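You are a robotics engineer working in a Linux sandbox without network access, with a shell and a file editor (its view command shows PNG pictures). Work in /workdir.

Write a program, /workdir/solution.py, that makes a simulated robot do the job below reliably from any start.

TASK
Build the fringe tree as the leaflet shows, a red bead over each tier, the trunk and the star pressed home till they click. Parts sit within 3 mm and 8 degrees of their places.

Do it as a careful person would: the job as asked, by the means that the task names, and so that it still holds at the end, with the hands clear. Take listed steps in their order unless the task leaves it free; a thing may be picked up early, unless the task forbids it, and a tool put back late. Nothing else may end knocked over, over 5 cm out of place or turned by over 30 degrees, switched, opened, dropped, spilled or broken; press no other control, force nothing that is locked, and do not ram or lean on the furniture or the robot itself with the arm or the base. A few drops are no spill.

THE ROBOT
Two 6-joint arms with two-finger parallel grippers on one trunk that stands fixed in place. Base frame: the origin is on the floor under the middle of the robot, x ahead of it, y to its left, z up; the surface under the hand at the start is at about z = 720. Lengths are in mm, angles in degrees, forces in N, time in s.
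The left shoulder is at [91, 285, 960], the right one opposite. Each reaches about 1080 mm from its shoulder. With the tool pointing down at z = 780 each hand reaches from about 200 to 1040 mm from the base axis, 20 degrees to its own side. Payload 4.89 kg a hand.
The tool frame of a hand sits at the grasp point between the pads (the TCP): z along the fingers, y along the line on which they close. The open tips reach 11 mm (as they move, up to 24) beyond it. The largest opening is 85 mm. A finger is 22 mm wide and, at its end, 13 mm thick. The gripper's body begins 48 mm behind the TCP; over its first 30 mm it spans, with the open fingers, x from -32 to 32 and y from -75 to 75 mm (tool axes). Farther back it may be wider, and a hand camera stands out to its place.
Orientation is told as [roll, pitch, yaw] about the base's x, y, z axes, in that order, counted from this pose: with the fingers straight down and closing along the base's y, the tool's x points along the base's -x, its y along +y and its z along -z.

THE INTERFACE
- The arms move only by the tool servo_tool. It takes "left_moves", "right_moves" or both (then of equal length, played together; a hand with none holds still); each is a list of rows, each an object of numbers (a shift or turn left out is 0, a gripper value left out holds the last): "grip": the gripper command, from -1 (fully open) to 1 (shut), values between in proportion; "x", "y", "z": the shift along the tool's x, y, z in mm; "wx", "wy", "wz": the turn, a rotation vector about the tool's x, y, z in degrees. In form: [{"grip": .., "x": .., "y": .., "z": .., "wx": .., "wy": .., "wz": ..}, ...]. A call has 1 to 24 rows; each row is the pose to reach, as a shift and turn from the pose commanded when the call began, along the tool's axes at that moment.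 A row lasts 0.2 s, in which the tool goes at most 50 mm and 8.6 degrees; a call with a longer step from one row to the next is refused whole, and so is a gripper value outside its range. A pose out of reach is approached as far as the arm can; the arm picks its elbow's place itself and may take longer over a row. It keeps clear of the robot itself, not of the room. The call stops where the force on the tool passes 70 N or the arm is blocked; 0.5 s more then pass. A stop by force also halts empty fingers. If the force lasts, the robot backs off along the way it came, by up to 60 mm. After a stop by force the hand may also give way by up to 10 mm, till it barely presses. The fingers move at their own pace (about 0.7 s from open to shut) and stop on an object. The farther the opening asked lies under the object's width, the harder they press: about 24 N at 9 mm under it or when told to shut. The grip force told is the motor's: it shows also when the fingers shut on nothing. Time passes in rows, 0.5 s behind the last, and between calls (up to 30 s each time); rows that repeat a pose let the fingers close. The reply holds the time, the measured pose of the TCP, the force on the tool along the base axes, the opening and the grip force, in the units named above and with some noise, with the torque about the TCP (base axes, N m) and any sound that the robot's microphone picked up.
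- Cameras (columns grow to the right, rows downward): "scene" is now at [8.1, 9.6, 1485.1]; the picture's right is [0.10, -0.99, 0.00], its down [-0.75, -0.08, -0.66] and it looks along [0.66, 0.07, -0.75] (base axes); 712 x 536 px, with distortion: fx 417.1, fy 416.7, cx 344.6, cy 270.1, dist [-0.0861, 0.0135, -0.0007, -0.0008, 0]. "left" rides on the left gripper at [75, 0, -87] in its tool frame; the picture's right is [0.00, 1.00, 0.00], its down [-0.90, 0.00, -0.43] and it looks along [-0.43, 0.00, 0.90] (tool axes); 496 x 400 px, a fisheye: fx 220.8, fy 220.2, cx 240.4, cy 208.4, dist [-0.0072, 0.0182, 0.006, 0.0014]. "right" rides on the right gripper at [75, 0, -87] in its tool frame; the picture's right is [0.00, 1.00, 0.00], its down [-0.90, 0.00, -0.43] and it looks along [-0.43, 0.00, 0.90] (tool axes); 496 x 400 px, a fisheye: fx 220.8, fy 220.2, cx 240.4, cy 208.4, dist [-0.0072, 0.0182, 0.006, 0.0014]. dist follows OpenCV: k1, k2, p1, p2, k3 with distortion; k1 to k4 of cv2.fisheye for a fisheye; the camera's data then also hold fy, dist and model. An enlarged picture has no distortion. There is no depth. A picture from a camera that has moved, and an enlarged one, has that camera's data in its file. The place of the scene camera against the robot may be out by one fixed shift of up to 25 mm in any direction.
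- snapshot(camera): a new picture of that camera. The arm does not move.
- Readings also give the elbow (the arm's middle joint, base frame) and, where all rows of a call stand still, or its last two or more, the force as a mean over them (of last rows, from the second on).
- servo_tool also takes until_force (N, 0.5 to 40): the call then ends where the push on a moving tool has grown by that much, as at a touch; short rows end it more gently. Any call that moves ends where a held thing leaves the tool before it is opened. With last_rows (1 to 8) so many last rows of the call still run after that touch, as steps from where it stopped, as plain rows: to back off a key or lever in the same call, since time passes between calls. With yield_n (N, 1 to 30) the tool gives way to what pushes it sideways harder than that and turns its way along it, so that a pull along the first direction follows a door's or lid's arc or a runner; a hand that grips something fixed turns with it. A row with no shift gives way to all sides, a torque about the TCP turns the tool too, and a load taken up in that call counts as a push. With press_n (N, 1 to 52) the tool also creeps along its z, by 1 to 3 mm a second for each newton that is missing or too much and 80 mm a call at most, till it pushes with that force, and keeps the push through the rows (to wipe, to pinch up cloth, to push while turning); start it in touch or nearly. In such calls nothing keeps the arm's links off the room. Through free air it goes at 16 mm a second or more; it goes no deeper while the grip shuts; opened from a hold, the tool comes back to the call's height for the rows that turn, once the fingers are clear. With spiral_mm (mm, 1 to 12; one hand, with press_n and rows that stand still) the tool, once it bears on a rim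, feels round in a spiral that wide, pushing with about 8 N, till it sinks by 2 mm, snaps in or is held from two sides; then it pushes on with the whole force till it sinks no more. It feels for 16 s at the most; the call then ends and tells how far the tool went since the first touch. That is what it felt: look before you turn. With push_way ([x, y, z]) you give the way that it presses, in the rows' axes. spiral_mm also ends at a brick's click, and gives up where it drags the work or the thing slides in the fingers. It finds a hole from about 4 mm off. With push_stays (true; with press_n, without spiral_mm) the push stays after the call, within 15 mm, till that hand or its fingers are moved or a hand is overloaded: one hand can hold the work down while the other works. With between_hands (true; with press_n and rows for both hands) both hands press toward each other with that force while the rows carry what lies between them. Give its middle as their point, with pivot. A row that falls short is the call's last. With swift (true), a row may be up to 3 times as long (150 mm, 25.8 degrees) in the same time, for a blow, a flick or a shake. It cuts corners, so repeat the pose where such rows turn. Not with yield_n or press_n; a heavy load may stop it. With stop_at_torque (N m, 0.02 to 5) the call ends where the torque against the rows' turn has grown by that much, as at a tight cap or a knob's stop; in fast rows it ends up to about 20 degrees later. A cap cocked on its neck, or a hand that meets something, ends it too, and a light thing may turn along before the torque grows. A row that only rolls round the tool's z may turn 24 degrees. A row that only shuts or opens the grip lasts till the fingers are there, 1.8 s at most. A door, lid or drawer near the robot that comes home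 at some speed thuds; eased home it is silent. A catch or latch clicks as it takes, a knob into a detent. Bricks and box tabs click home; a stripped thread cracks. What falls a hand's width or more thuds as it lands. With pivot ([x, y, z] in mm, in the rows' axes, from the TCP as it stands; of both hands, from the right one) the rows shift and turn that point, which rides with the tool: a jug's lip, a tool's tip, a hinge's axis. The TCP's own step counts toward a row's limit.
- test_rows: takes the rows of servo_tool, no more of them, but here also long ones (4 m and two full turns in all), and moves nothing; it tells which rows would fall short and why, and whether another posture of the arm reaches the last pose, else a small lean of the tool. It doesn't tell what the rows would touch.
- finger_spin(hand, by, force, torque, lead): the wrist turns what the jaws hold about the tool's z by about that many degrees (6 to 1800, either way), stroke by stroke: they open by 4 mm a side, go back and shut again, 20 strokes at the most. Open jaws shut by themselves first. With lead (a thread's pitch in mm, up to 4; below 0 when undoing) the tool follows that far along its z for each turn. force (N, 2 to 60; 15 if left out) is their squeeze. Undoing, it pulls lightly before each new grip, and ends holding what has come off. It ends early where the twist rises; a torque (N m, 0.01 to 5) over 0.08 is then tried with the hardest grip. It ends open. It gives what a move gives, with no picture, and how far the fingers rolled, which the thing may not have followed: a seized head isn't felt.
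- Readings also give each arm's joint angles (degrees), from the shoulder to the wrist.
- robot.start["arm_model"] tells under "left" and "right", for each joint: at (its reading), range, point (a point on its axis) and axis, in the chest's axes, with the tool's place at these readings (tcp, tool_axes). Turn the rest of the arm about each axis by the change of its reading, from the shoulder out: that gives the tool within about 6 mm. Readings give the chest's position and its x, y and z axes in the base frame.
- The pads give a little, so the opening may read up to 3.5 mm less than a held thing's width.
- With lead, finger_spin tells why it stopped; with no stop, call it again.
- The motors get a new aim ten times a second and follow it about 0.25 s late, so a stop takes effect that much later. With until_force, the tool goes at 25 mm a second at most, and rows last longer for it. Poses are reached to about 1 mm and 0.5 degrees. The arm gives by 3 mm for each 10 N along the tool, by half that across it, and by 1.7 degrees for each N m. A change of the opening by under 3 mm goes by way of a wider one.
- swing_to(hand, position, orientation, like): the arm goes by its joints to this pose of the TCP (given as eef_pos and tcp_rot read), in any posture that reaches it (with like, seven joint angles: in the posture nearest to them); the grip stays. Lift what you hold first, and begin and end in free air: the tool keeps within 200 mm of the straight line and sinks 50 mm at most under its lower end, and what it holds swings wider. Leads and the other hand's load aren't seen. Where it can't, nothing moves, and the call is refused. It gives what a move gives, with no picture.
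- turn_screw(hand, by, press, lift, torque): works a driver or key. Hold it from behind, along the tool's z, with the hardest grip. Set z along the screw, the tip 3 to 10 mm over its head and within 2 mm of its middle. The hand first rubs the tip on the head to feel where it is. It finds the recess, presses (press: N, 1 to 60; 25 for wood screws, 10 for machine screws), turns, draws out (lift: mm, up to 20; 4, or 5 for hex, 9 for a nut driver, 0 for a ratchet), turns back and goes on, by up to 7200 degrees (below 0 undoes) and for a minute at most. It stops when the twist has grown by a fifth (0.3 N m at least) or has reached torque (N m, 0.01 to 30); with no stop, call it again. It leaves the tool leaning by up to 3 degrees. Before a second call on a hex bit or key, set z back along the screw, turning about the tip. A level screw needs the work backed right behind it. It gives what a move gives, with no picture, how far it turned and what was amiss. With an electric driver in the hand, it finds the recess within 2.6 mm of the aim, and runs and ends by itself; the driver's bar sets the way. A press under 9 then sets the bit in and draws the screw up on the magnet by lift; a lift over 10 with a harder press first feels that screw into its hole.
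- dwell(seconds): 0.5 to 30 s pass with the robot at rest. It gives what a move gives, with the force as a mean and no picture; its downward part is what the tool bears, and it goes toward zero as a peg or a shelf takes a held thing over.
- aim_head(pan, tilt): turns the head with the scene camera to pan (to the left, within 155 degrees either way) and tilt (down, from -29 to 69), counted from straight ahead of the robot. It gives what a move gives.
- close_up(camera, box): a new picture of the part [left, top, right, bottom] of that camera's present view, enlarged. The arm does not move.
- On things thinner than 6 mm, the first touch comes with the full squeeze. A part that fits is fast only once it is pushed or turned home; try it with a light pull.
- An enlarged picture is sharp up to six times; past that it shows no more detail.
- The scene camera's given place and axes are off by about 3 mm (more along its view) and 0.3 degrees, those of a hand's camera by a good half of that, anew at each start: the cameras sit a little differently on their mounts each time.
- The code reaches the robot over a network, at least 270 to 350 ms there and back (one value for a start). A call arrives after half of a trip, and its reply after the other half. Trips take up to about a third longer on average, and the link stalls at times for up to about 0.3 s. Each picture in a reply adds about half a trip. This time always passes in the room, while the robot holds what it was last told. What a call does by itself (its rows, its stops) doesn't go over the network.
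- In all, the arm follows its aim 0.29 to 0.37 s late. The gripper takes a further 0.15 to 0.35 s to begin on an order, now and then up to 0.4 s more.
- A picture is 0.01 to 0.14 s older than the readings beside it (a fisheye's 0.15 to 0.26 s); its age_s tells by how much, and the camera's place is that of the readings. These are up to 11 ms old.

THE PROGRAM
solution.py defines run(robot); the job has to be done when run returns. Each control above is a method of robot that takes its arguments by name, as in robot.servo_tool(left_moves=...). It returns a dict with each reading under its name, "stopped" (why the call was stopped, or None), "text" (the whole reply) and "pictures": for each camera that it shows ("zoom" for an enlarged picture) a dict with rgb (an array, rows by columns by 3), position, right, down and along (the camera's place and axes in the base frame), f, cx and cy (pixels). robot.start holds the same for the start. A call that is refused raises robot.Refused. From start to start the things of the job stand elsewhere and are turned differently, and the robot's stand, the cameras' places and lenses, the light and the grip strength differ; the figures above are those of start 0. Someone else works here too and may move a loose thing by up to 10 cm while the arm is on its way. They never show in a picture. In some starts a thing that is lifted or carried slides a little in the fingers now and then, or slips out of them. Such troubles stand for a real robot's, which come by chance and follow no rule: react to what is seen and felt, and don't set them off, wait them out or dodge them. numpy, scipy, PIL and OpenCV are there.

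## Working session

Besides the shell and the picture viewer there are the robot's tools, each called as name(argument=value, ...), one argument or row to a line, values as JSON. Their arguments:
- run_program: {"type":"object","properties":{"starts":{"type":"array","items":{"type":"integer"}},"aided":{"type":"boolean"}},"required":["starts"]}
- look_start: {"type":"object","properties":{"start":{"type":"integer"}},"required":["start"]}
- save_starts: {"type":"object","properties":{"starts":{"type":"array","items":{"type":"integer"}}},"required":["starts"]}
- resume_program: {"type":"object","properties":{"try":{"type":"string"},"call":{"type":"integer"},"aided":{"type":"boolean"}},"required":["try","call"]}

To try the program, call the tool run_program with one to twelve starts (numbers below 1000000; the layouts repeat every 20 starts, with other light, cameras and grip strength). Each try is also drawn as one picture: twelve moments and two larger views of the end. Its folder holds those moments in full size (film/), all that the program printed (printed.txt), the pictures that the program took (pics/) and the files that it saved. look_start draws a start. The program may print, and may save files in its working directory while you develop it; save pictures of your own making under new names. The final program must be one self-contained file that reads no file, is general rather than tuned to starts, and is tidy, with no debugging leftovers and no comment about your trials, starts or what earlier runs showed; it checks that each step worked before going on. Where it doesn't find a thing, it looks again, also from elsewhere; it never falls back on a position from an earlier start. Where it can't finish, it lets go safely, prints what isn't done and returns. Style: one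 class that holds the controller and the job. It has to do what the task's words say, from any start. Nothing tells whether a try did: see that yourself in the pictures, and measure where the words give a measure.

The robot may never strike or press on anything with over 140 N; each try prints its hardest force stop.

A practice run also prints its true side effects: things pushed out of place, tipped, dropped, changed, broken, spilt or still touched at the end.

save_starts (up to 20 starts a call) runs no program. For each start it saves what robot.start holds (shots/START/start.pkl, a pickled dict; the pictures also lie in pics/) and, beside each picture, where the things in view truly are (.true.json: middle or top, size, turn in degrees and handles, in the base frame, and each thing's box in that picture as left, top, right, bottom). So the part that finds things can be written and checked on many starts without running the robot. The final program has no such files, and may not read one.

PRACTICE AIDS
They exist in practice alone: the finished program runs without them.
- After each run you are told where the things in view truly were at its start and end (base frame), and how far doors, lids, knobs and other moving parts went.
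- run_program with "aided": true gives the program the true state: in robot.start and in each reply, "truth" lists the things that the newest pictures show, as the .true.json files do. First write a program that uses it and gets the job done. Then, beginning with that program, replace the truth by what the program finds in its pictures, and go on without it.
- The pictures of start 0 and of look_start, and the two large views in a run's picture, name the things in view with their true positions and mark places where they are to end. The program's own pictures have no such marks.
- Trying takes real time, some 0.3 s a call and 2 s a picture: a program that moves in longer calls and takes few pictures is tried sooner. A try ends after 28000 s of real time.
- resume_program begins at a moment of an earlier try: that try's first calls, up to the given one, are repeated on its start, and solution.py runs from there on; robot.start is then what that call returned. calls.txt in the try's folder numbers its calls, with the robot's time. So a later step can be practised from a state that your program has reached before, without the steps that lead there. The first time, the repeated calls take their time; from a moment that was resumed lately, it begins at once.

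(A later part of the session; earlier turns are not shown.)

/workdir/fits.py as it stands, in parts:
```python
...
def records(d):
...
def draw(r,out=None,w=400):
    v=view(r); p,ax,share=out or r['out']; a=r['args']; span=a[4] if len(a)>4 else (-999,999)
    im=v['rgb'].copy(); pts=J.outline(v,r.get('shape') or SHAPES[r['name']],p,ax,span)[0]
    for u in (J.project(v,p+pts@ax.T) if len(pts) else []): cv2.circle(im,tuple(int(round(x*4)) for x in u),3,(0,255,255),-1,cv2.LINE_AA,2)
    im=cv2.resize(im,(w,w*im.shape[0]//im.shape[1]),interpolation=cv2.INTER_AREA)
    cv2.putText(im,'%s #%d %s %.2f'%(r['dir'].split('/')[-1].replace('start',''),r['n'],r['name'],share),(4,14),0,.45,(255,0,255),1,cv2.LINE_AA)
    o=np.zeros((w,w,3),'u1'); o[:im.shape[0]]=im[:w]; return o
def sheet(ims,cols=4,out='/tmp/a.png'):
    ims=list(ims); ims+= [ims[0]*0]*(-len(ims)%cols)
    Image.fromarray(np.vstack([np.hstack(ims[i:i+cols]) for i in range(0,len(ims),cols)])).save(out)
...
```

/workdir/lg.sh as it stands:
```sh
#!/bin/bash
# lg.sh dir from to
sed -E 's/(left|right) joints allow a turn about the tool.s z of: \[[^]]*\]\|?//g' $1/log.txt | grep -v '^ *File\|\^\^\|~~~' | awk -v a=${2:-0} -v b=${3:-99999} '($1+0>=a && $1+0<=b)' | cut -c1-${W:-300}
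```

run_program(
  starts=[1,2,3,4],
  aided=true,
)

```text
start 1: the program ran to its end; ended at 1461 s after 583 calls; force stops 0; side effects: none; picture: runs/030_start1/film.png
truly, at the start (base frame, mm): tree stand middle [582.0, -63.0, 743.0], turned -172.0 degrees; largest fringe tier middle [865.0, -71.0, 744.0], turned 62.0 degrees; spacer bead middle [522.0, 124.0, 727.0], turned -34.0 degrees; large fringe tier middle [618.0, 139.0, 742.0], turned -172.0 degrees; spacer bead middle [465.0, 69.0, 727.0], turned -37.0 degrees; medium fringe tier middle [336.0, -102.0, 740.0], turned -14.0 degrees; spacer bead middle [500.0, 301.0, 727.0], turned -133.0 degrees; small fringe tier middle [682.0, 301.0, 738.0], turned -172.0 degrees; spacer bead middle [483.0, 200.0, 727.0], turned -14.0 degrees; smallest fringe tier middle [473.0, -219.0, 736.0], turned 21.0 degrees; spacer bead middle [462.0, 135.0, 727.0], turned 65.0 degrees; tree trunk middle [656.0, -308.0, 832.0], turned -97.0 degrees; wooden star middle [576.0, -298.0, 779.0], turned -97.0 degrees; trunk holder middle [616.0, -303.0, 740.0], turned -97.0 degrees; tree leaflet middle [879.0, 260.0, 853.0], turned -90.0 degrees; blue cord arch middle [615.0, 521.0, 770.0], turned 0.0 degrees
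truly, at the end (base frame, mm): tree stand middle [583.0, -62.0, 743.0], turned -172.0 degrees; largest fringe tier middle [583.0, -62.0, 794.0], turned 17.0 degrees; spacer bead middle [583.0, -62.0, 853.0], turned -28.0 degrees; large fringe tier middle [583.0, -62.0, 823.0], turned 16.0 degrees; spacer bead middle [583.0, -62.0, 826.0], turned -23.0 degrees; medium fringe tier middle [583.0, -62.0, 852.0], turned 75.0 degrees; spacer bead middle [583.0, -62.0, 933.0], turned -54.0 degrees; small fringe tier middle [583.0, -62.0, 881.0], turned 136.0 degrees; spacer bead middle [582.0, -62.0, 907.0], turned -14.0 degrees; smallest fringe tier middle [582.0, -62.0, 910.0], turned -2.0 degrees; spacer bead middle [583.0, -62.0, 880.0], turned 137.0 degrees; tree trunk middle [583.0, -62.0, 848.0], turned -110.0 degrees; wooden star middle [583.0, -62.0, 973.0], turned -90.0 degrees; orange cord arch middle [615.0, 609.0, 798.0], turned 0.0 degrees; green cord arch middle [615.0, 565.0, 784.0], turned 0.0 degrees; blue cord arch middle [615.0, 521.0, 770.0], turned 0.0 degrees
FLIP
FLIP
FLIP
FLIP
FLIP
the tier rests otherwise than it seemed to
the fingers missed the fallen smallest tier

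start 2: the program ran to its end; ended at 1224 s after 487 calls; force stops 0; side effects: none; picture: runs/030_start2/film.png
truly, at the start (base frame, mm): tree stand middle [533.0, 101.0, 743.0], turned 72.0 degrees; largest fringe tier middle [787.0, -120.0, 744.0], turned -97.0 degrees; spacer bead middle [769.0, -16.0, 727.0], turned -29.0 degrees; large fringe tier middle [719.0, 140.0, 742.0], turned 41.0 degrees; spacer bead middle [743.0, 397.0, 727.0], turned 159.0 degrees; medium fringe tier middle [613.0, -143.0, 740.0], turned 132.0 degrees; spacer bead middle [658.0, -40.0, 727.0], turned -145.0 degrees; small fringe tier middle [668.0, 298.0, 738.0], turned -174.0 degrees; spacer bead middle [471.0, 223.0, 727.0], turned 26.0 degrees; smallest fringe tier middle [425.0, -246.0, 736.0], turned -98.0 degrees; spacer bead middle [553.0, 371.0, 727.0], turned 46.0 degrees; tree trunk middle [666.0, -330.0, 832.0], turned -56.0 degrees; wooden star middle [600.0, -376.0, 779.0], turned -56.0 degrees; trunk holder middle [633.0, -353.0, 740.0], turned -56.0 degrees; tree leaflet middle [929.0, 260.0, 853.0], turned -90.0 degrees; blue cord arch middle [665.0, 521.0, 770.0], turned 0.0 degrees
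truly, at the end (base frame, mm): 
FLIP
there is no free way for the left arm
FLIP
FLIP
FLIP
the fingers missed the fallen smallest tier
the fingers missed the fallen smallest tier
the fingers missed the fallen smallest tier
the fingers missed the fallen smallest tier
the fingers missed the fallen smallest tier
the fingers missed the fallen smallest tier
not mounted: smallest tier, bead, star

start 3: the program ran to its end; ended at 1055 s after 391 calls; force stops 0; side effects: none; picture: runs/030_start3/film.png
truly, at the start (base frame, mm): tree stand middle [666.0, -56.0, 743.0], turned -85.0 degrees; largest fringe tier middle [710.0, -232.0, 744.0], turned -92.0 degrees; spacer bead middle [534.0, 291.0, 727.0], turned -116.0 degrees; large fringe tier middle [763.0, 179.0, 742.0], turned 67.0 degrees; spacer bead middle [588.0, 225.0, 727.0], turned 60.0 degrees; medium fringe tier middle [497.0, -151.0, 740.0], turned -164.0 degrees; spacer bead middle [625.0, 371.0, 727.0], turned 70.0 degrees; small fringe tier middle [829.0, -88.0, 738.0], turned 143.0 degrees; spacer bead middle [757.0, 67.0, 727.0], turned 80.0 degrees; smallest fringe tier middle [482.0, -382.0, 736.0], turned 106.0 degrees; spacer bead middle [450.0, -53.0, 727.0], turned 125.0 degrees; tree trunk middle [791.0, -383.0, 832.0], turned -104.0 degrees; wooden star middle [714.0, -364.0, 779.0], turned -104.0 degrees; trunk holder middle [752.0, -373.0, 740.0], turned -104.0 degrees; blue cord arch middle [715.0, 471.0, 770.0], turned 0.0 degrees; tree leaflet middle [979.0, 210.0, 853.0], turned -90.0 degrees
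truly, at the end (base frame, mm): tree stand middle [667.0, -56.0, 743.0], turned -85.0 degrees; largest fringe tier middle [667.0, -56.0, 794.0], turned -93.0 degrees; spacer bead middle [534.0, 291.0, 727.0], turned -116.0 degrees; large fringe tier middle [666.0, -56.0, 823.0], turned -113.0 degrees; spacer bead middle [588.0, 225.0, 727.0], turned 60.0 degrees; medium fringe tier middle [493.0, 82.0, 771.0], turned -164.0 degrees; spacer bead middle [625.0, 371.0, 727.0], turned 70.0 degrees; small fringe tier middle [829.0, -88.0, 738.0], turned 143.0 degrees; spacer bead middle [667.0, -56.0, 853.0], turned 79.0 degrees; smallest fringe tier middle [482.0, -382.0, 736.0], turned 106.0 degrees; tree trunk middle [667.0, -56.0, 848.0], turned -104.0 degrees; wooden star middle [712.0, -364.0, 779.0], turned -104.0 degrees; orange cord arch middle [715.0, 559.0, 798.0], turned 0.0 degrees; green cord arch middle [715.0, 515.0, 784.0], turned 0.0 degrees; blue cord arch middle [715.0, 471.0, 770.0], turned 0.0 degrees
there is no free way for the right arm
FLIP
FLIP
no medium tier is to be seen
no medium tier is to be seen
no medium tier is to be seen
no medium tier is to be seen
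no medium tier is to be seen
no medium tier is to be seen
not mounted: medium tier, bead, small tier, bead, smallest tier, bead, star

start 4: the program ran to its end; ended at 1338 s after 533 calls; force stops 0; side effects: none; picture: runs/030_start4/film.png
truly, at the start (base frame, mm): tree stand middle [525.0, -56.0, 743.0], turned -87.0 degrees; largest fringe tier middle [720.0, -182.0, 744.0], turned -15.0 degrees; spacer bead middle [412.0, 75.0, 727.0], turned -26.0 degrees; large fringe tier middle [622.0, 115.0, 742.0], turned 122.0 degrees; spacer bead middle [685.0, -19.0, 727.0], turned -165.0 degrees; medium fringe tier middle [560.0, -202.0, 740.0], turned 179.0 degrees; spacer bead middle [371.0, -239.0, 727.0], turned 28.0 degrees; small fringe tier middle [627.0, 298.0, 738.0], turned 134.0 degrees; spacer bead middle [467.0, 256.0, 727.0], turned -25.0 degrees; smallest fringe tier middle [365.0, -34.0, 736.0], turned 168.0 degrees; spacer bead middle [357.0, 106.0, 727.0], turned -113.0 degrees; tree trunk middle [642.0, -337.0, 832.0], turned -95.0 degrees; wooden star middle [562.0, -329.0, 779.0], turned -95.0 degrees; trunk holder middle [602.0, -333.0, 740.0], turned -95.0 degrees; tree leaflet middle [831.0, 202.0, 853.0], turned -90.0 degrees; blue cord arch middle [565.0, 471.0, 770.0], turned 0.0 degrees
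truly, at the end (base frame, mm): tree stand middle [524.0, -56.0, 743.0], turned -87.0 degrees; largest fringe tier middle [524.0, -57.0, 794.0], turned 109.0 degrees; spacer bead middle [524.0, -56.0, 826.0], turned -18.0 degrees; large fringe tier middle [524.0, -57.0, 823.0], turned -176.0 degrees; spacer bead middle [524.0, -57.0, 853.0], turned -162.0 degrees; medium fringe tier middle [524.0, -57.0, 852.0], turned -41.0 degrees; spacer bead middle [524.0, -57.0, 907.0], turned 2.0 degrees; small fringe tier middle [524.0, -57.0, 881.0], turned -139.0 degrees; spacer bead middle [525.0, -56.0, 933.0], turned 53.0 degrees; smallest fringe tier middle [525.0, -57.0, 910.0], turned 168.0 degrees; spacer bead middle [525.0, -57.0, 880.0], turned -82.0 degrees; tree trunk middle [524.0, -56.0, 848.0], turned -106.0 degrees; wooden star middle [524.0, -56.0, 973.0], turned -90.0 degrees; orange cord arch middle [565.0, 559.0, 798.0], turned 0.0 degrees; green cord arch middle [565.0, 515.0, 784.0], turned 0.0 degrees; blue cord arch middle [565.0, 471.0, 770.0], turned 0.0 degrees
FLIP
FLIP
FLIP
FLIP
there is no free way for the left arm
```

```bash
cd /workdir && for s in 1 2 3 4; do echo "== $s"; W=190 ./lg.sh runs/030_start$s | grep "REC tier.*fallen\|locate fallen\|take_hub .*tier\|!!\|turn_over\|heard" | grep -v "heard: snap\|heard: click" | sed -E 's/moved.*share/share/; s/ +/ /g' | head -48; done
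```

```text
== 1
 87 184.3 !! mount largest tier RuntimeError('FLIP')
 93 191.3 REC tier scene [381.0, -401.0] -> fallen largest tier 7.2s 0.79 #78 fallen largest tier ERR [8.9, -19.4, -21.0] tilt 140/142; 0.18 #76 largest tier 
 93 191.3 turn_over
 95 205.9 FIT 82 locate fallen largest tier [390.7, -386.8, 727.1] share 0.99 ERR [-1.7, 0.9, -8.4] tilt 142/142
 97 208.6 FIT 83 locate fallen largest tier [390.7, -386.8, 728.9] share 0.94 ERR [-1.7, 0.9, -6.7] tilt 142/142
 104 232.3 FIT 84 take_hub largest tier [451.5, -42.0, 975.7] share 0.95 ERR [0.9, -2.7, 1.3] tilt 90/90
 106 236.2 FIT 85 take_hub largest tier [451.5, -40.8, 974.9] share 0.93 ERR [0.7, -0.6, 0.9] tilt 90/90
 182 425.2 !! mount large tier RuntimeError('FLIP')
 188 434.0 REC tier scene [402.0, 384.0] -> fallen large tier 6.9s 0.95 #103 fallen large tier ERR [9.0, 13.4, -19.1] tilt 178/180; 0.41 #102 large tier 
 188 434.0 turn_over
 190 449.1 FIT 108 locate fallen large tier [398.4, 377.0, 721.2] share 0.92 ERR [-0.6, 8.0, -10.8] tilt 180/180
 192 451.8 FIT 109 locate fallen large tier [396.9, 379.0, 723.7] share 0.88 ERR [-2.1, 9.9, -8.3] tilt 179/180
 200 475.8 FIT 110 take_hub large tier [438.7, -121.4, 958.9] share 0.94 ERR [-0.5, 1.1, 0.8] tilt 91/92
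 202 479.5 FIT 111 take_hub large tier [438.9, -122.4, 958.9] share 0.98 ERR [-0.2, -0.2, 0.9] tilt 91/92
 276 670.9 !! mount medium tier RuntimeError('FLIP')
 281 675.2 REC tier scene [400.0, -379.0] -> fallen medium tier 6.2s 0.73 #132 fallen medium tier ERR [10.0, -13.7, -24.0] tilt 134/136; 0.08 #128 medium tier 
 281 675.2 turn_over
 283 689.5 FIT 134 locate fallen medium tier [394.1, -365.2, 723.8] share 0.98 ERR [-2.4, -1.7, -12.5] tilt 136/136
 285 692.2 FIT 135 locate fallen medium tier [393.4, -365.1, 726.8] share 0.95 ERR [-3.0, -1.6, -9.4] tilt 136/136
 293 717.1 FIT 136 take_hub medium tier [451.6, 117.1, 959.6] share 0.93 ERR [0.8, -0.3, 0.5] tilt 89/89
 295 720.8 FIT 137 take_hub medium tier [451.1, 118.0, 959.3] share 0.93 ERR [0.6, 1.1, 0.4] tilt 88/89
 369 915.4 !! mount small tier RuntimeError('FLIP')
 374 921.0 REC tier scene [417.0, 48.0] -> fallen small tier 6.2s 0.79 #159 fallen small tier ERR [4.8, 0.6, -13.2] tilt 130/131; 0.10 #154 small tier 
 374 921.0 turn_over
 376 937.1 FIT 160 locate fallen small tier [414.7, 36.5, 724.9] share 1.00 ERR [1.1, -0.7, -11.1] tilt 132/131
 378 939.9 FIT 161 locate fallen small tier [414.5, 36.8, 725.2] share 1.00 ERR [0.9, -0.4, -10.7] tilt 133/131
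 385 959.9 FIT 162 take_hub small tier [448.8, -121.0, 949.2] share 0.95 ERR [-0.8, 0.8, 1.1] tilt 88/89
 387 963.7 FIT 163 take_hub small tier [448.8, -122.4, 948.9] share 0.98 ERR [-0.7, -0.9, 0.9] tilt 88/89
 462 1158.0 !! mount smallest tier RuntimeError('FLIP')
 467 1163.9 REC tier scene [401.0, 28.0] -> fallen smallest tier 5.7s 1.00 #185 fallen smallest tier ERR [-0.1, -0.0, -5.0] tilt 179/180; 0.50 #180 smallest tier 
 467 1163.9 turn_over
 469 1179.3 FIT 186 locate fallen smallest tier [405.0, 28.1, 729.9] share 0.41 ERR [1.8, -0.6, -3.0] tilt 133/180
 469 1179.3 REC tier left [405.0, 28.0] -> fallen smallest tier 5.3s 1.00 #188 fallen smallest tier ERR [3.1, 13.8, -5.4] tilt 123/180; 0.28 #187 smallest tier 
 469 1179.3 !! mount smallest tier RuntimeError('the tier rests otherwise than it seemed to')
 473 1190.2 turn_over
 475 1198.9 FIT 195 locate fallen smallest tier [401.5, 31.7, 723.1] share 0.58 ERR [1.7, 1.3, -9.1] tilt 148/180
 477 1201.6 FIT 196 locate fallen smallest tier [403.6, 27.7, 732.4] share 0.60 ERR [3.6, -2.4, 0.4] tilt 151/180
 481 1209.9 !! mount smallest tier RuntimeError('the fingers missed the fallen smallest tier')
 487 1217.4 REC tier scene [406.0, 23.0] -> fallen smallest tier 5.7s 0.73 #203 fallen smallest tier ERR [4.1, -0.6, -10.9] tilt 120/123; 0.08 #199 smallest tier 
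 487 1217.4 turn_over
 489 1232.6 FIT 205 locate fallen smallest tier [409.6, 12.1, 736.9] share 0.99 ERR [1.5, -1.9, 1.7] tilt 128/123
 491 1235.3 FIT 206 locate fallen smallest tier [410.0, 9.9, 729.3] share 0.96 ERR [2.0, -4.0, -6.2] tilt 125/123
 500 1266.3 FIT 207 take_hub smallest tier [438.5, -122.3, 939.2] share 0.96 ERR [-1.3, 1.0, 1.3] tilt 86/87
 502 1270.3 FIT 208 take_hub smallest tier [438.7, -123.7, 939.1] share 0.95 ERR [-0.9, -0.6, 1.4] tilt 86/87
== 2
 87 187.1 !! mount largest tier RuntimeError('FLIP')
 92 193.0 REC tier scene [417.0, -79.0] -> fallen largest tier 5.1s 0.95 #93 fallen largest tier ERR [6.7, -2.9, -14.7] tilt 143/142; 0.18 #91 largest tier 
 92 193.0 turn_over
 94 206.2 FIT 97 locate fallen largest tier [416.7, -65.4, 723.1] share 0.99 ERR [-1.0, -3.2, -12.5] tilt 142/142
 96 209.0 FIT 98 locate fallen largest tier [416.5, -65.0, 726.7] share 0.98 ERR [-1.1, -2.7, -8.8] tilt 142/142
 103 231.1 FIT 99 take_hub largest tier [653.0, 107.2, 1125.8] share 0.93 ERR [0.6, -3.4, 0.8] tilt 90/89
 105 235.0 FIT 100 take_hub largest tier [652.1, 108.3, 1124.8] share 0.93 ERR [0.4, -0.6, 0.6] tilt 89/89
 174 397.9 !! mount large tier RuntimeError('there is no free way for the left arm')
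 226 529.5 !! mount medium tier RuntimeError('FLIP')
 231 535.1 REC tier scene [382.0, -87.0] -> fallen medium tier 7.2s 0.94 #134 fallen medium tier ERR [3.2, -1.7, -8.7] tilt 138/136; 0.17 #130 medium tier 
 231 535.1 turn_over
 233 552.4 FIT 136 locate fallen medium tier [396.5, -65.4, 724.8] share 0.99 ERR [-1.8, -1.0, -11.4] tilt 136/136
 235 555.1 FIT 137 locate fallen medium tier [395.4, -65.1, 728.9] share 0.94 ERR [-2.8, -0.5, -7.2] tilt 137/136
 241 575.5 FIT 138 take_hub medium tier [451.9, 112.2, 1109.6] share 0.95 ERR [0.2, -3.3, 0.4] tilt 90/89
 243 579.3 FIT 139 take_hub medium tier [450.6, 113.5, 1108.9] share 0.96 ERR [0.1, -0.3, 0.5] tilt 88/89
 317 786.6 !! mount small tier RuntimeError('FLIP')
 323 796.7 REC tier scene [652.0, -115.0] -> fallen small tier 6.1s 1.00 #161 fallen small tier ERR [6.3, -2.5, -6.2] tilt 132/131; 0.18 #156 small tier 
 323 796.7 turn_over
 325 812.6 FIT 162 locate fallen small tier [664.2, -109.7, 725.6] share 1.00 ERR [3.2, -3.8, -10.5] tilt 131/131
 327 815.4 FIT 163 locate fallen small tier [664.5, -109.6, 729.7] share 0.98 ERR [3.5, -3.6, -6.4] tilt 131/131
 334 838.2 FIT 164 take_hub small tier [448.9, 117.0, 1099.6] share 0.90 ERR [1.1, -0.9, 0.6] tilt 87/88
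 336 842.0 FIT 165 take_hub small tier [448.9, 117.7, 1099.7] share 0.97 ERR [0.9, -0.1, 0.6] tilt 87/88
 409 1040.2 !! mount smallest tier RuntimeError('FLIP')
 414 1044.9 REC tier scene [790.0, -179.0] -> fallen smallest tier 4.1s 1.00 #185 fallen smallest tier ERR [13.7, -5.5, -10.7] tilt 175/180; 0.42 #182 smallest tier 
 414 1044.9 turn_over
 416 1058.8 FIT 188 locate fallen smallest tier [776.1, -168.8, 724.1] share 0.99 ERR [-3.0, 0.2, -7.4] tilt 179/180
 418 1061.6 FIT 189 locate fallen smallest tier [774.6, -168.3, 726.7] share 0.96 ERR [-4.3, 0.7, -4.8] tilt 179/180
 420 1067.0 !! mount smallest tier RuntimeError('the fingers missed the fallen smallest tier')
 426 1074.4 REC tier scene [790.0, -179.0] -> fallen smallest tier 3.4s 1.00 #197 fallen smallest tier ERR [13.1, -4.7, -10.3] tilt 174/180; 0.43 #192 smallest tier 
 426 1074.4 turn_over
 428 1086.8 FIT 198 locate fallen smallest tier [782.8, -173.9, 724.3] share 1.00 ERR [2.8, -2.9, -7.2] tilt 179/180
 430 1089.6 FIT 199 locate fallen smallest tier [782.4, -174.3, 726.5] share 0.97 ERR [2.3, -3.2, -5.0] tilt 179/180
 432 1095.3 !! mount smallest tier RuntimeError('the fingers missed the fallen smallest tier')
 438 1102.9 REC tier scene [790.0, -179.0] -> fallen smallest tier 3.6s 1.00 #205 fallen smallest tier ERR [13.4, -5.0, -10.3] tilt 174/180; 0.43 #202 smallest tier 
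 438 1102.9 turn_over
 440 1115.0 FIT 208 locate fallen smallest tier [783.0, -169.2, 725.0] share 0.99 ERR [4.0, 0.9, -6.5] tilt 179/180
 442 1118.0 FIT 209 locate fallen smallest tier [783.7, -169.0, 726.9] share 0.99 ERR [4.6, 1.0, -4.6] tilt 178/180
 444 1123.7 !! mount smallest tier RuntimeError('the fingers missed the fallen smallest tier')
 450 1130.8 REC tier scene [790.0, -179.0] -> fallen smallest tier 3.6s 1.00 #215 fallen smallest tier ERR [13.7, -4.6, -10.7] tilt 175/180; 0.44 #212 smallest tier 
 450 1130.8 turn_over
 452 1143.7 FIT 218 locate fallen smallest tier [780.9, -174.1, 724.0] share 0.99 ERR [2.8, -3.0, -7.5] tilt 179/180
 454 1146.5 FIT 219 locate fallen smallest tier [780.2, -174.3, 726.9] share 0.97 ERR [2.2, -3.2, -4.6] tilt 179/180
 457 1153.2 !! mount smallest tier RuntimeError('the fingers missed the fallen smallest tier')
 463 1160.4 REC tier scene [790.0, -172.0] -> fallen smallest tier 3.4s 1.00 #223 fallen smallest tier ERR [14.1, -5.2, -10.6] tilt 175/180; 0.43 #222 smallest tier 
 463 1160.4 turn_over
 465 1172.8 FIT 228 locate fallen smallest tier [778.6, -166.5, 725.2] share 0.98 ERR [1.5, 3.5, -6.3] tilt 179/180
 467 1175.5 FIT 229 locate fallen smallest tier [777.7, -165.2, 726.6] share 0.99 ERR [0.7, 4.8, -4.9] tilt 179/180
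 470 1182.4 !! mount smallest tier RuntimeError('the fingers missed the fallen smallest tier')
== 3
 83 160.3 !! mount largest tier RuntimeError('there is no free way for the right arm')
 144 321.7 !! mount large tier RuntimeError('FLIP')
 150 331.8 REC tier scene [516.0, 140.0] -> None 6.1s 0.38 #93 fallen large tier ERR [1.3, 1.0, -8.5] tilt 120/139; 0.13 #88 large tier 
 151 331.8 REC tier scene [934.0, 53.0] -> None 4.5s 0.41 #96 fallen large tier ERR [423.8, -78.0, 1.8] tilt 153/139; 0.04 #94 large tier 
 154 350.0 REC tier left [505.0, 120.0] -> fallen large tier 2.4s 0.86 #101 fallen large tier ERR [-9.0, 0.2, -22.0] tilt 142/139; 0.42 #100 large tier 
 154 350.0 turn_over
 156 359.4 FIT 106 locate fallen large tier [507.0, 129.8, 721.3] share 0.98 ERR [1.7, 3.2, -15.0] tilt 140/139
 158 362.1 FIT 107 locate fallen large tier [506.3, 128.7, 726.9] share 0.95 ERR [1.1, 2.1, -9.5] tilt 139/139
 166 385.8 FIT 108 take_hub large tier [448.1, -112.8, 967.6] share 0.96 ERR [-0.2, 1.1, 0.1] tilt 89/90
 168 389.5 FIT 109 take_hub large tier [448.5, -113.6, 967.5] share 0.94 ERR [0.1, -0.1, 0.2] tilt 89/89
 239 583.8 !! mount medium tier RuntimeError('FLIP')
 245 593.6 REC tier scene [529.0, 79.0] -> None 5.5s 0.62 #127 fallen medium tier ERR [26.0, 21.5, -30.9] tilt 175/77; 0.26 #126 medium tier 
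 246 593.6 REC tier scene [934.0, 53.0] -> None 4.1s 0.38 #136 fallen medium tier ERR [441.8, -29.8, -27.2] tilt 153/77; 0.12 #132 medium tier 
 249 610.3 REC tier left [476.0, 72.0] -> None 3.2s 0.58 #140 fallen medium tier ERR [-16.3, 16.9, -26.7] tilt 145/77; 0.09 #138 medium tier 
 250 610.3 REC tier left [915.0, 49.0] -> None 4.1s 0.47 #145 fallen medium tier ERR [425.0, -36.1, -37.7] tilt 123/77; 0.18 #144 medium tier 
 251 610.3 REC tier left [910.0, 130.0] -> None 4.8s 0.25 #152 fallen medium tier ERR [443.9, 51.4, -20.9] tilt 121/77; 0.09 #150 medium tier 
 254 628.5 REC tier left [517.0, 47.0] -> None 4.2s 0.57 #157 fallen medium tier ERR [2.8, -14.1, -17.3] tilt 169/77; 0.27 #156 medium tier 
 255 628.5 REC tier left [930.0, 35.0] -> None 0.7s 0.40 #164 fallen medium tier ERR [444.7, -52.1, -32.6] tilt 119/77; 0.13 #162 medium tier 
 259 642.7 REC tier right [484.0, 86.0] -> None 3.2s 0.57 #170 fallen medium tier ERR [-23.8, 17.7, -9.5] tilt 156/77; 0.13 #168 medium tier 
 260 642.7 REC tier right [913.0, 58.0] -> None 4.2s 0.40 #175 fallen medium tier ERR [429.6, -21.4, -29.2] tilt 121/77; 0.16 #174 medium tier 
 261 642.7 REC tier right [906.0, 134.0] -> None 3.6s 0.38 #182 fallen medium tier ERR [402.7, 38.7, -32.0] tilt 119/77; 0.03 #180 medium tier 
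 264 660.0 REC tier right [501.0, 102.0] -> None 2.9s 0.51 #191 medium tier ERR [3.5, 34.8, -29.5] tilt 35/77; 0.23 #189 fallen medium tier 
 265 660.0 REC tier right [929.0, 73.0] -> None 0.7s 0.36 #194 fallen medium tier ERR [441.0, -6.2, -32.7] tilt 122/77; 0.11 #192 medium tier 
 265 660.0 !! mount medium tier RuntimeError('no medium tier is to be seen')
 270 669.2 REC tier scene [532.0, 79.0] -> None 6.7s 0.61 #201 fallen medium tier ERR [27.0, 22.1, -32.3] tilt 176/77; 0.27 #200 medium tier 
 271 669.2 REC tier scene [934.0, 53.0] -> None 4.6s 0.34 #208 fallen medium tier ERR [446.8, -31.3, -32.9] tilt 125/77; 0.12 #206 medium tier 
 274 687.9 REC tier left [478.0, 74.0] -> None 4.1s 0.58 #214 fallen medium tier ERR [-14.3, 16.9, -26.1] tilt 149/77; 0.14 #212 medium tier 
 275 687.9 REC tier left [917.0, 46.0] -> None 4.7s 0.42 #221 fallen medium tier ERR [424.8, -34.3, -35.8] tilt 122/77; 0.18 #218 medium tier 
 276 687.9 REC tier left [910.0, 131.0] -> None 5.0s 0.30 #228 fallen medium tier ERR [446.6, 60.9, -15.3] tilt 145/77; 0.09 #224 medium tier 
 279 707.7 REC tier left [500.0, 38.0] -> None 4.0s 0.56 #232 fallen medium tier ERR [-2.1, -29.9, -40.5] tilt 160/77; 0.28 #230 medium tier 
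 280 707.7 REC tier left [931.0, 36.0] -> None 0.6s 0.44 #240 fallen medium tier ERR [442.4, -51.6, -30.8] tilt 122/77; 0.12 #236 medium tier 
 284 722.3 REC tier right [482.0, 87.0] -> None 3.1s 0.44 #246 fallen medium tier ERR [-24.0, 22.5, -9.7] tilt 177/77; 0.11 #242 medium tier 
 285 722.3 REC tier right [913.0, 56.0] -> None 4.3s 0.55 #250 fallen medium tier ERR [423.2, -24.5, -33.0] tilt 122/77; 0.16 #248 medium tier 
 286 722.3 REC tier right [906.0, 137.0] -> None 4.4s 0.33 #259 fallen medium tier ERR [400.6, 62.1, -29.1] tilt 154/77; 0.01 #254 medium tier 
 289 740.6 REC tier right [504.0, 103.0] -> None 3.2s 0.50 #263 medium tier ERR [1.4, 14.4, -11.7] tilt 34/77; 0.35 #264 fallen medium tier 
 290 740.6 REC tier right [926.0, 71.0] -> None 0.7s 0.40 #267 fallen medium tier ERR [442.2, -5.2, -33.9] tilt 120/77; 0.11 #266 medium tier 
 290 740.6 !! mount medium tier RuntimeError('no medium tier is to be seen')
 295 749.9 REC tier scene [529.0, 79.0] -> None 6.8s 0.60 #275 fallen medium tier ERR [25.9, 21.9, -30.9] tilt 175/77; 0.26 #274 medium tier 
 296 749.9 REC tier scene [934.0, 53.0] -> None 4.6s 0.42 #282 fallen medium tier ERR [445.7, -31.3, -34.3] tilt 126/77; 0.12 #280 medium tier 
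 299 769.2 REC tier left [490.0, 80.0] -> None 4.1s 0.58 #289 fallen medium tier ERR [-13.2, 17.2, -22.9] tilt 145/77; 0.07 #286 medium tier 
 300 769.2 REC tier left [917.0, 47.0] -> None 4.4s 0.42 #295 fallen medium tier ERR [425.0, -34.2, -35.7] tilt 122/77; 0.17 #292 medium tier 
 301 769.2 REC tier left [909.0, 131.0] -> None 4.6s 0.27 #302 fallen medium tier ERR [446.5, 49.1, -19.6] tilt 129/77; 0.09 #298 medium tier 
 304 788.0 REC tier left [505.0, 40.0] -> None 3.8s 0.53 #306 fallen medium tier ERR [-3.4, -23.7, -30.9] tilt 160/77; 0.25 #304 medium tier 
 305 788.0 REC tier left [930.0, 36.0] -> None 0.6s 0.39 #311 fallen medium tier ERR [443.9, -51.8, -32.7] tilt 119/77; 0.14 #310 medium tier 
 309 801.6 REC tier right [484.0, 87.0] -> None 2.7s 0.50 #321 medium tier ERR [-7.5, 5.4, -10.4] tilt 33/77; 0.50 #320 fallen medium tier 
 310 801.6 REC tier right [913.0, 56.0] -> None 4.5s 0.55 #323 fallen medium tier ERR [423.8, -25.0, -32.9] tilt 123/77; 0.16 #322 medium tier 
 311 801.6 REC tier right [907.0, 136.0] -> None 4.4s 0.11 #332 fallen medium tier ERR [442.0, 68.7, -18.6] tilt 136/77; 0.10 #328 medium tier 
 314 819.7 REC tier right [502.0, 100.0] -> None 3.4s 0.51 #337 medium tier ERR [1.6, 13.6, -11.4] tilt 34/77; 0.16 #339 fallen medium tier 
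== 4
 92 190.5 !! mount largest tier RuntimeError('FLIP')
 97 194.6 REC tier scene [448.0, -338.0] -> fallen largest tier 7.0s 0.97 #90 fallen largest tier ERR [13.1, -12.0, -21.3] tilt 142/142; 0.20 #86 largest tier 
 97 194.6 turn_over
 99 210.1 FIT 92 locate fallen largest tier [431.0, -335.7, 725.7] share 0.99 ERR [2.4, 2.3, -9.8] tilt 142/142
 101 212.9 FIT 93 locate fallen largest tier [429.9, -335.4, 727.3] share 0.98 ERR [1.4, 2.5, -8.2] tilt 142/142
 109 240.8 FIT 94 take_hub largest tier [448.6, 106.2, 1125.8] share 1.00 ERR [-0.4, -4.2, 0.8] tilt 91/89
 111 244.8 FIT 95 take_hub largest tier [447.5, 107.3, 1124.9] share 0.98 ERR [-0.2, -1.2, 0.6] tilt 89/89
 190 451.9 !! mount large tier RuntimeError('FLIP')
 196 459.9 REC tier scene [377.0, 399.0] -> fallen large tier 6.4s 0.72 #116 fallen large tier ERR [12.0, 17.7, -31.9] tilt 140/139; 0.11 #112 large tier 
 196 459.9 turn_over
 198 474.1 FIT 118 locate fallen large tier [376.6, 378.1, 724.1] share 0.96 ERR [-0.4, 1.6, -12.4] tilt 139/139
 200 476.8 FIT 119 locate fallen large tier [375.7, 376.9, 726.9] share 0.97 ERR [-1.2, 0.4, -9.5] tilt 139/139
 207 499.7 FIT 120 take_hub large tier [449.0, -110.8, 1118.6] share 0.85 ERR [-1.1, 0.9, 1.6] tilt 89/89
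 209 503.4 FIT 121 take_hub large tier [449.8, -111.9, 1118.3] share 0.91 ERR [-0.8, -0.6, 1.5] tilt 89/89
 284 703.9 !! mount medium tier RuntimeError('FLIP')
 289 710.0 REC tier scene [581.0, 112.0] -> fallen medium tier 6.8s 0.93 #149 fallen medium tier ERR [11.3, 4.9, -15.6] tilt 137/136; 0.14 #144 medium tier 
 289 710.0 turn_over
 291 725.6 FIT 150 locate fallen medium tier [593.3, 138.0, 726.3] share 0.97 ERR [7.7, 3.7, -9.9] tilt 136/136
 293 728.4 FIT 151 locate fallen medium tier [590.8, 137.7, 731.3] share 0.93 ERR [5.3, 3.3, -4.9] tilt 136/136
 303 759.9 FIT 152 take_hub medium tier [450.9, -117.2, 1108.2] share 0.87 ERR [0.0, 0.5, 1.5] tilt 88/89
 305 763.6 FIT 153 take_hub medium tier [451.1, -118.4, 1107.9] share 0.91 ERR [-0.1, -0.9, 1.4] tilt 88/89
 384 981.9 !! mount small tier RuntimeError('FLIP')
 389 987.1 REC tier scene [397.0, 151.0] -> fallen small tier 5.8s 0.91 #172 fallen small tier ERR [8.4, 3.7, -20.1] tilt 133/131; 0.13 #170 small tier 
 389 987.1 turn_over
 391 1000.8 FIT 176 locate fallen small tier [396.1, 136.5, 725.0] share 1.00 ERR [-0.3, -0.1, -11.0] tilt 132/131
 393 1003.6 FIT 177 locate fallen small tier [395.2, 135.7, 726.0] share 0.94 ERR [-1.3, -0.8, -10.0] tilt 132/131
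 402 1029.1 FIT 178 take_hub small tier [450.3, -119.0, 1099.1] share 0.96 ERR [-0.1, -0.1, 1.5] tilt 88/89
 404 1032.9 FIT 179 take_hub small tier [450.5, -120.0, 1099.2] share 0.86 ERR [-0.3, -1.1, 1.6] tilt 88/89
 473 1200.2 !! mount smallest tier RuntimeError('there is no free way for the left arm')
```

```bash
cd /workdir && W=170 ./lg.sh runs/030_start2 414 434 | grep -v "REC\|things"; W=170 ./lg.sh runs/030_start1 476 500 | grep -v "REC\|things"; grep -h "servo.* 1  " -A0 runs/030_start[124]/log.txt | awk '{for(i=1;i<=NF;i++) if($i=="w" && $(i+1)<10) print $(i+1)}' | tr '\n' ' '; python fits.py 030_2:188,189,199 030_1:186,196,206 030_3:127,140 && cp /tmp/a.png m1.png
```

```text
 414 1044.9   plan_pick
 414 1044.9   ->  fallen smallest tier [777.3, -171.2, 736.1] right az 42 gap 32
 414 1044.9   turn_over
 414 1044.9    pick right
 415 1058.8       servo r 18  [812.2, -213.4, 877.9] F [0.1, 0.3, -0.1] w 23.5 0.1 
 416 1058.8     FIT 188 locate fallen smallest tier [776.1, -168.8, 724.1] moved [3.4, -0.0, 11.8] turn [2.2, 2.9, 0.0] share 0.99 ERR [-3.0, 0.2, -7.4] tilt 179/180
 417 1061.6       servo r 5  [816.4, -214.5, 794.4] F [0.4, -0.4, 0.2] w 23.5 0.0 
 418 1061.6     FIT 189 locate fallen smallest tier [774.6, -168.3, 726.7] moved [6.9, -4.6, 9.2] turn [1.8, 1.5, -0.0] share 0.96 ERR [-4.3, 0.7, -4.8] tilt 179/180
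 419 1065.3       servo r 10 {'until_force': 5} [806.2, -198.7, 762.9] F [-0.6, 0.3, -0.4] w 23.5 0.1 
 420 1067.0       servo r 1  [805.9, -199.2, 764.0] F [0.4, 0.9, 1.5] w 7.5 44.0 
 420 1067.0   !! mount smallest tier RuntimeError('the fingers missed the fallen smallest tier')
 420 1067.0  mount smallest tier
 421 1068.6     servo r 1  [806.0, -199.1, 763.2] F [0.7, -0.1, 0.2] w 32.2 0.1 
 422 1074.4     servo r 21  [603.1, -572.1, 1201.3] F [0.3, -0.4, 0.4] w 32.2 0.1 
 423 1074.4   FIT 190 find_tree trunk [534.0, 100.6, 743.1] moved [0.5, 1.1, -0.0] turn [-0.0, -0.0, -0.0] share 0.77 ERR [1.0, 0.6, 1.1] tilt 0/0
 423 1074.4   sits
 424 1074.4    FIT 191 sits trunk [536.8, 92.6, 743.3] moved [3.3, -7.0, 0.2] turn [0.0, 0.0, 0.0] share 0.20 ERR [3.8, -7.4, 1.3] tilt 0/0
 424 1074.4   -> False load None
 424 1074.4   survey
 426 1074.4   plan_pick
 426 1074.4   ->  fallen smallest tier [778.2, -172.4, 736.1] right az 176 gap 23
 426 1074.4   turn_over
 426 1074.4    pick right
 427 1086.8       servo r 19  [774.3, -113.0, 870.6] F [-0.8, -0.1, 0.2] w 23.3 0.1 
 428 1086.8     FIT 198 locate fallen smallest tier [782.8, -173.9, 724.3] moved [1.3, -3.6, 12.2] turn [-4.0, -0.7, 0.0] share 1.00 ERR [2.8, -2.9, -7.2] tilt 179/180
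 429 1089.6       servo r 5  [775.6, -111.2, 793.5] F [-0.3, -0.1, 0.2] w 23.3 0.0 
 430 1089.6     FIT 199 locate fallen smallest tier [782.4, -174.3, 726.5] moved [6.9, -4.6, 9.7] turn [0.1, 0.7, 0.0] share 0.97 ERR [2.3, -3.2, -5.0] tilt 179/180
 431 1093.4       servo r 10 {'until_force': 5} [776.1, -130.0, 763.7] F [-0.1, -0.2, 0.0] w 23.3 0.2 
 432 1095.3       servo r 1  [776.1, -130.1, 764.3] F [0.4, -1.0, 2.3] w 7.7 44.1 
 432 1095.3   !! mount smallest tier RuntimeError('the fingers missed the fallen smallest tier')
 432 1095.3  mount smallest tier
 433 1096.9     servo r 1  [775.8, -130.0, 763.4] F [0.4, 0.0, 0.4] w 33.2 0.1 
 434 1102.9     servo r 22  [600.9, -569.8, 1199.5] F [0.0, -0.3, -0.2] w 33.2 0.0 
 476 1201.6       servo l 5  [434.0, 41.1, 805.9] F [0.5, -0.1, 0.1] w 23.2 0.0 
 477 1201.6     FIT 196 locate fallen smallest tier [403.6, 27.7, 732.4] moved [2.6, -5.1, 0.5] turn [2.8, 2.0, 0.0] share 0.60 ERR [3.6, -2.4, 0.4] tilt 151/180
 478 1205.3       servo l 10 {'until_force': 5} [428.0, 40.6, 774.9] F [0.8, -0.6, -0.7] w 23.2 0.0 
 479 1206.7       servo l 2  [426.1, 39.6, 774.7] F [-0.2, -0.4, 0.2] w 23.2 0.0 
 480 1208.1       servo l 2  [425.0, 40.5, 773.5] F [1.2, 0.2, 0.1] w 23.2 0.0 
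 481 1209.9       servo l 1  [424.9, 40.5, 773.5] F [0.6, 0.1, 0.0] w 0.1 29.7 
 481 1209.9   !! mount smallest tier RuntimeError('the fingers missed the fallen smallest tier')
 481 1209.9  mount smallest tier
 482 1211.8     servo l 1  [425.0, 40.5, 773.5] F [-0.2, 0.1, 0.1] w 24.7 0.1 
 483 1217.4     servo l 21  [600.6, 575.9, 1195.2] F [0.0, 0.9, 0.4] w 24.7 0.1 
 484 1217.4   FIT 197 find_tree trunk [583.7, -63.3, 742.7] moved [0.2, -1.3, -0.0] turn [0.0, -0.0, 0.0] share 0.70 ERR [0.7, -1.3, 0.7] tilt 0/0
 484 1217.4   sits
 485 1217.4    FIT 198 sits trunk [586.0, -55.5, 742.9] moved [2.5, 6.6, 0.2] turn [-0.0, 0.0, 0.0] share 0.18 ERR [3.0, 6.5, 0.9] tilt 0/0
 485 1217.4   -> False load None
 485 1217.4   survey
 487 1217.4   plan_pick
 487 1217.4   ->  fallen smallest tier [406.0, 12.9, 735.7] left az -83 gap 48
 487 1217.4   shift True
 487 1217.4    plan_pick True
 487 1217.4    plan_pick
 487 1217.4   plan_pick
 487 1217.4   -> {'least_gap': -12} fallen smallest tier [406.0, 12.9, 735.7] left az -83 gap 48
 487 1217.4   turn_over
 487 1217.4    pick left
 488 1232.6       servo l 21  [371.3, 49.7, 877.8] F [0.2, -0.3, -0.5] w 23.1 0.1 
 489 1232.6     FIT 205 locate fallen smallest tier [409.6, 12.1, 736.9] moved [3.0, 1.6, -1.8] turn [5.9, 5.2, -0.0] share 0.99 ERR [1.5, -1.9, 1.7] tilt 128/123
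 490 1235.3       servo l 5  [380.8, 66.6, 785.0] F [0.3, -0.3, 0.4] w 23.1 0.1 
 491 1235.3     FIT 206 locate fallen smallest tier [410.0, 9.9, 729.3] moved [2.6, -3.5, 5.1] turn [-2.6, -1.9, -0.0] share 0.96 ERR [2.0, -4.0, -6.2] tilt 125/123
 492 1238.9       servo l 10 {'until_force': 5} [388.2, 45.2, 761.3] F [0.9, -0.5, 0.9] w 23.1 0.0 
 493 1240.3       servo l 2  [388.1, 44.4, 762.4] F [1.2, -0.4, -0.1] w 23.1 0.2 
 494 1241.9       servo l 1  [388.3, 44.6, 762.8] F [1.2, 0.2, 1.6] w 7.2 39.9 
 494 1241.9    held [0.1, -11.8, 44.9] tilt 124.7
 495 1248.3      servo l 19  [230.8, 225.3, 905.1] F [0.4, -0.5, 0.1] w 7.2 40.0 
 496 1253.1      servo l 19  [533.1, 122.5, 1009.8] F [-0.4, -1.1, 0.1] w 7.2 39.9 
 497 1257.7      servo l 18  [440.1, -123.6, 936.2] F [0.6, 0.3, 0.2] w 7.2 39.9 
 497 1257.7    take_hub
 498 1262.3       servo r 16  [657.6, -439.9, 1039.7] F [-0.1, -0.2, 0.3] w 43.2 0.1 
 499 1266.3       servo r 15  [485.5, -240.6, 911.3] F [0.3, -0.9, -0.8] w 43.2 0.1 
 500 1266.3     FIT 207 take_hub smallest tier [438.5, -122.3, 939.2] moved [-1.1, 1.3, -3.2] turn [-3.5, 0.3, -0.0] share 0.96 ERR [-1.3, 1.0, 1.3] tilt 86/87
7.9 4.8 5.0 6.2 6.0 0.1 7.2 8.1 6.4 5.9 6.6 7.5 7.7 7.6 8.0 7.5 7.8 8.0 6.1 6.8 6.2 6.9 
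```

View /workdir/m1.png

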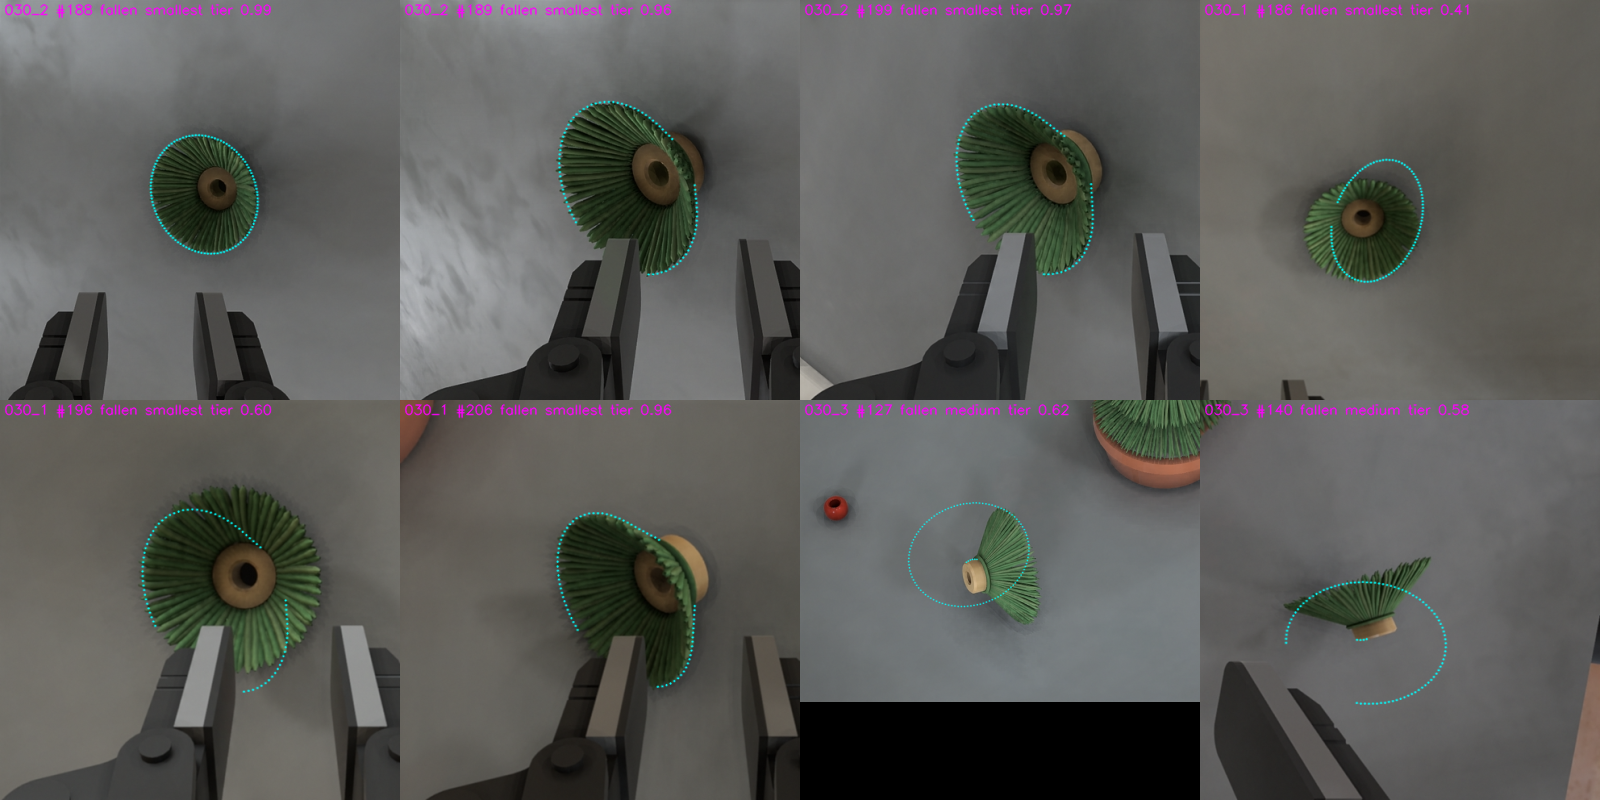

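```bash
cd /workdir && cat > t_u3.py <<'EOF'
import fits,glob
from core import *
J=fits.J
ims=[]
R={r['n']:r for r in fits.records('runs/030_start1')}
for n in (186,188,195):
    r=R[n]; ims.append(fits.draw(r,(r['args'][0],r['args'][1],0))); ims.append(fits.draw(r))
    print(n,r['args'][0].round(1),r['args'][1][:,2].round(2),r['args'][2:],r['out'][0].round(1),r['out'][1][:,2].round(2),r['truth']['centre'],r['view']['place'].round())
fits.sheet(ims,4,'m1.png')
EOF
python t_u3.py
```

```text
186 [415.1  29.1 735.7] [ 0.83  0.07 -0.56] ((20, 20, 20, 15, 15, 0.01), 30, (-999, -3)) [405.   28.1 729.9] [ 0.72  0.14 -0.68] [400.0, 28.0, 736.0] [376. -78. 946.]
188 [407.   38.4 735.7] [ 0.15  0.84 -0.53] ((20, 20, 20, 15, 15, 0.01), 35, (-999, 999)) [403.8  45.5 728.1] [ 0.16  0.82 -0.55] [400.0, 28.0, 736.0] [376. -78. 946.]
195 [402.9  41.2 735.7] [ 0.16  0.82 -0.55] ((20, 20, 20, 15, 15, 0.01), 30, (-999, -3)) [401.5  31.7 723.1] [-0.03  0.53 -0.85] [400.0, 28.0, 736.0] [392.  33. 998.]
```

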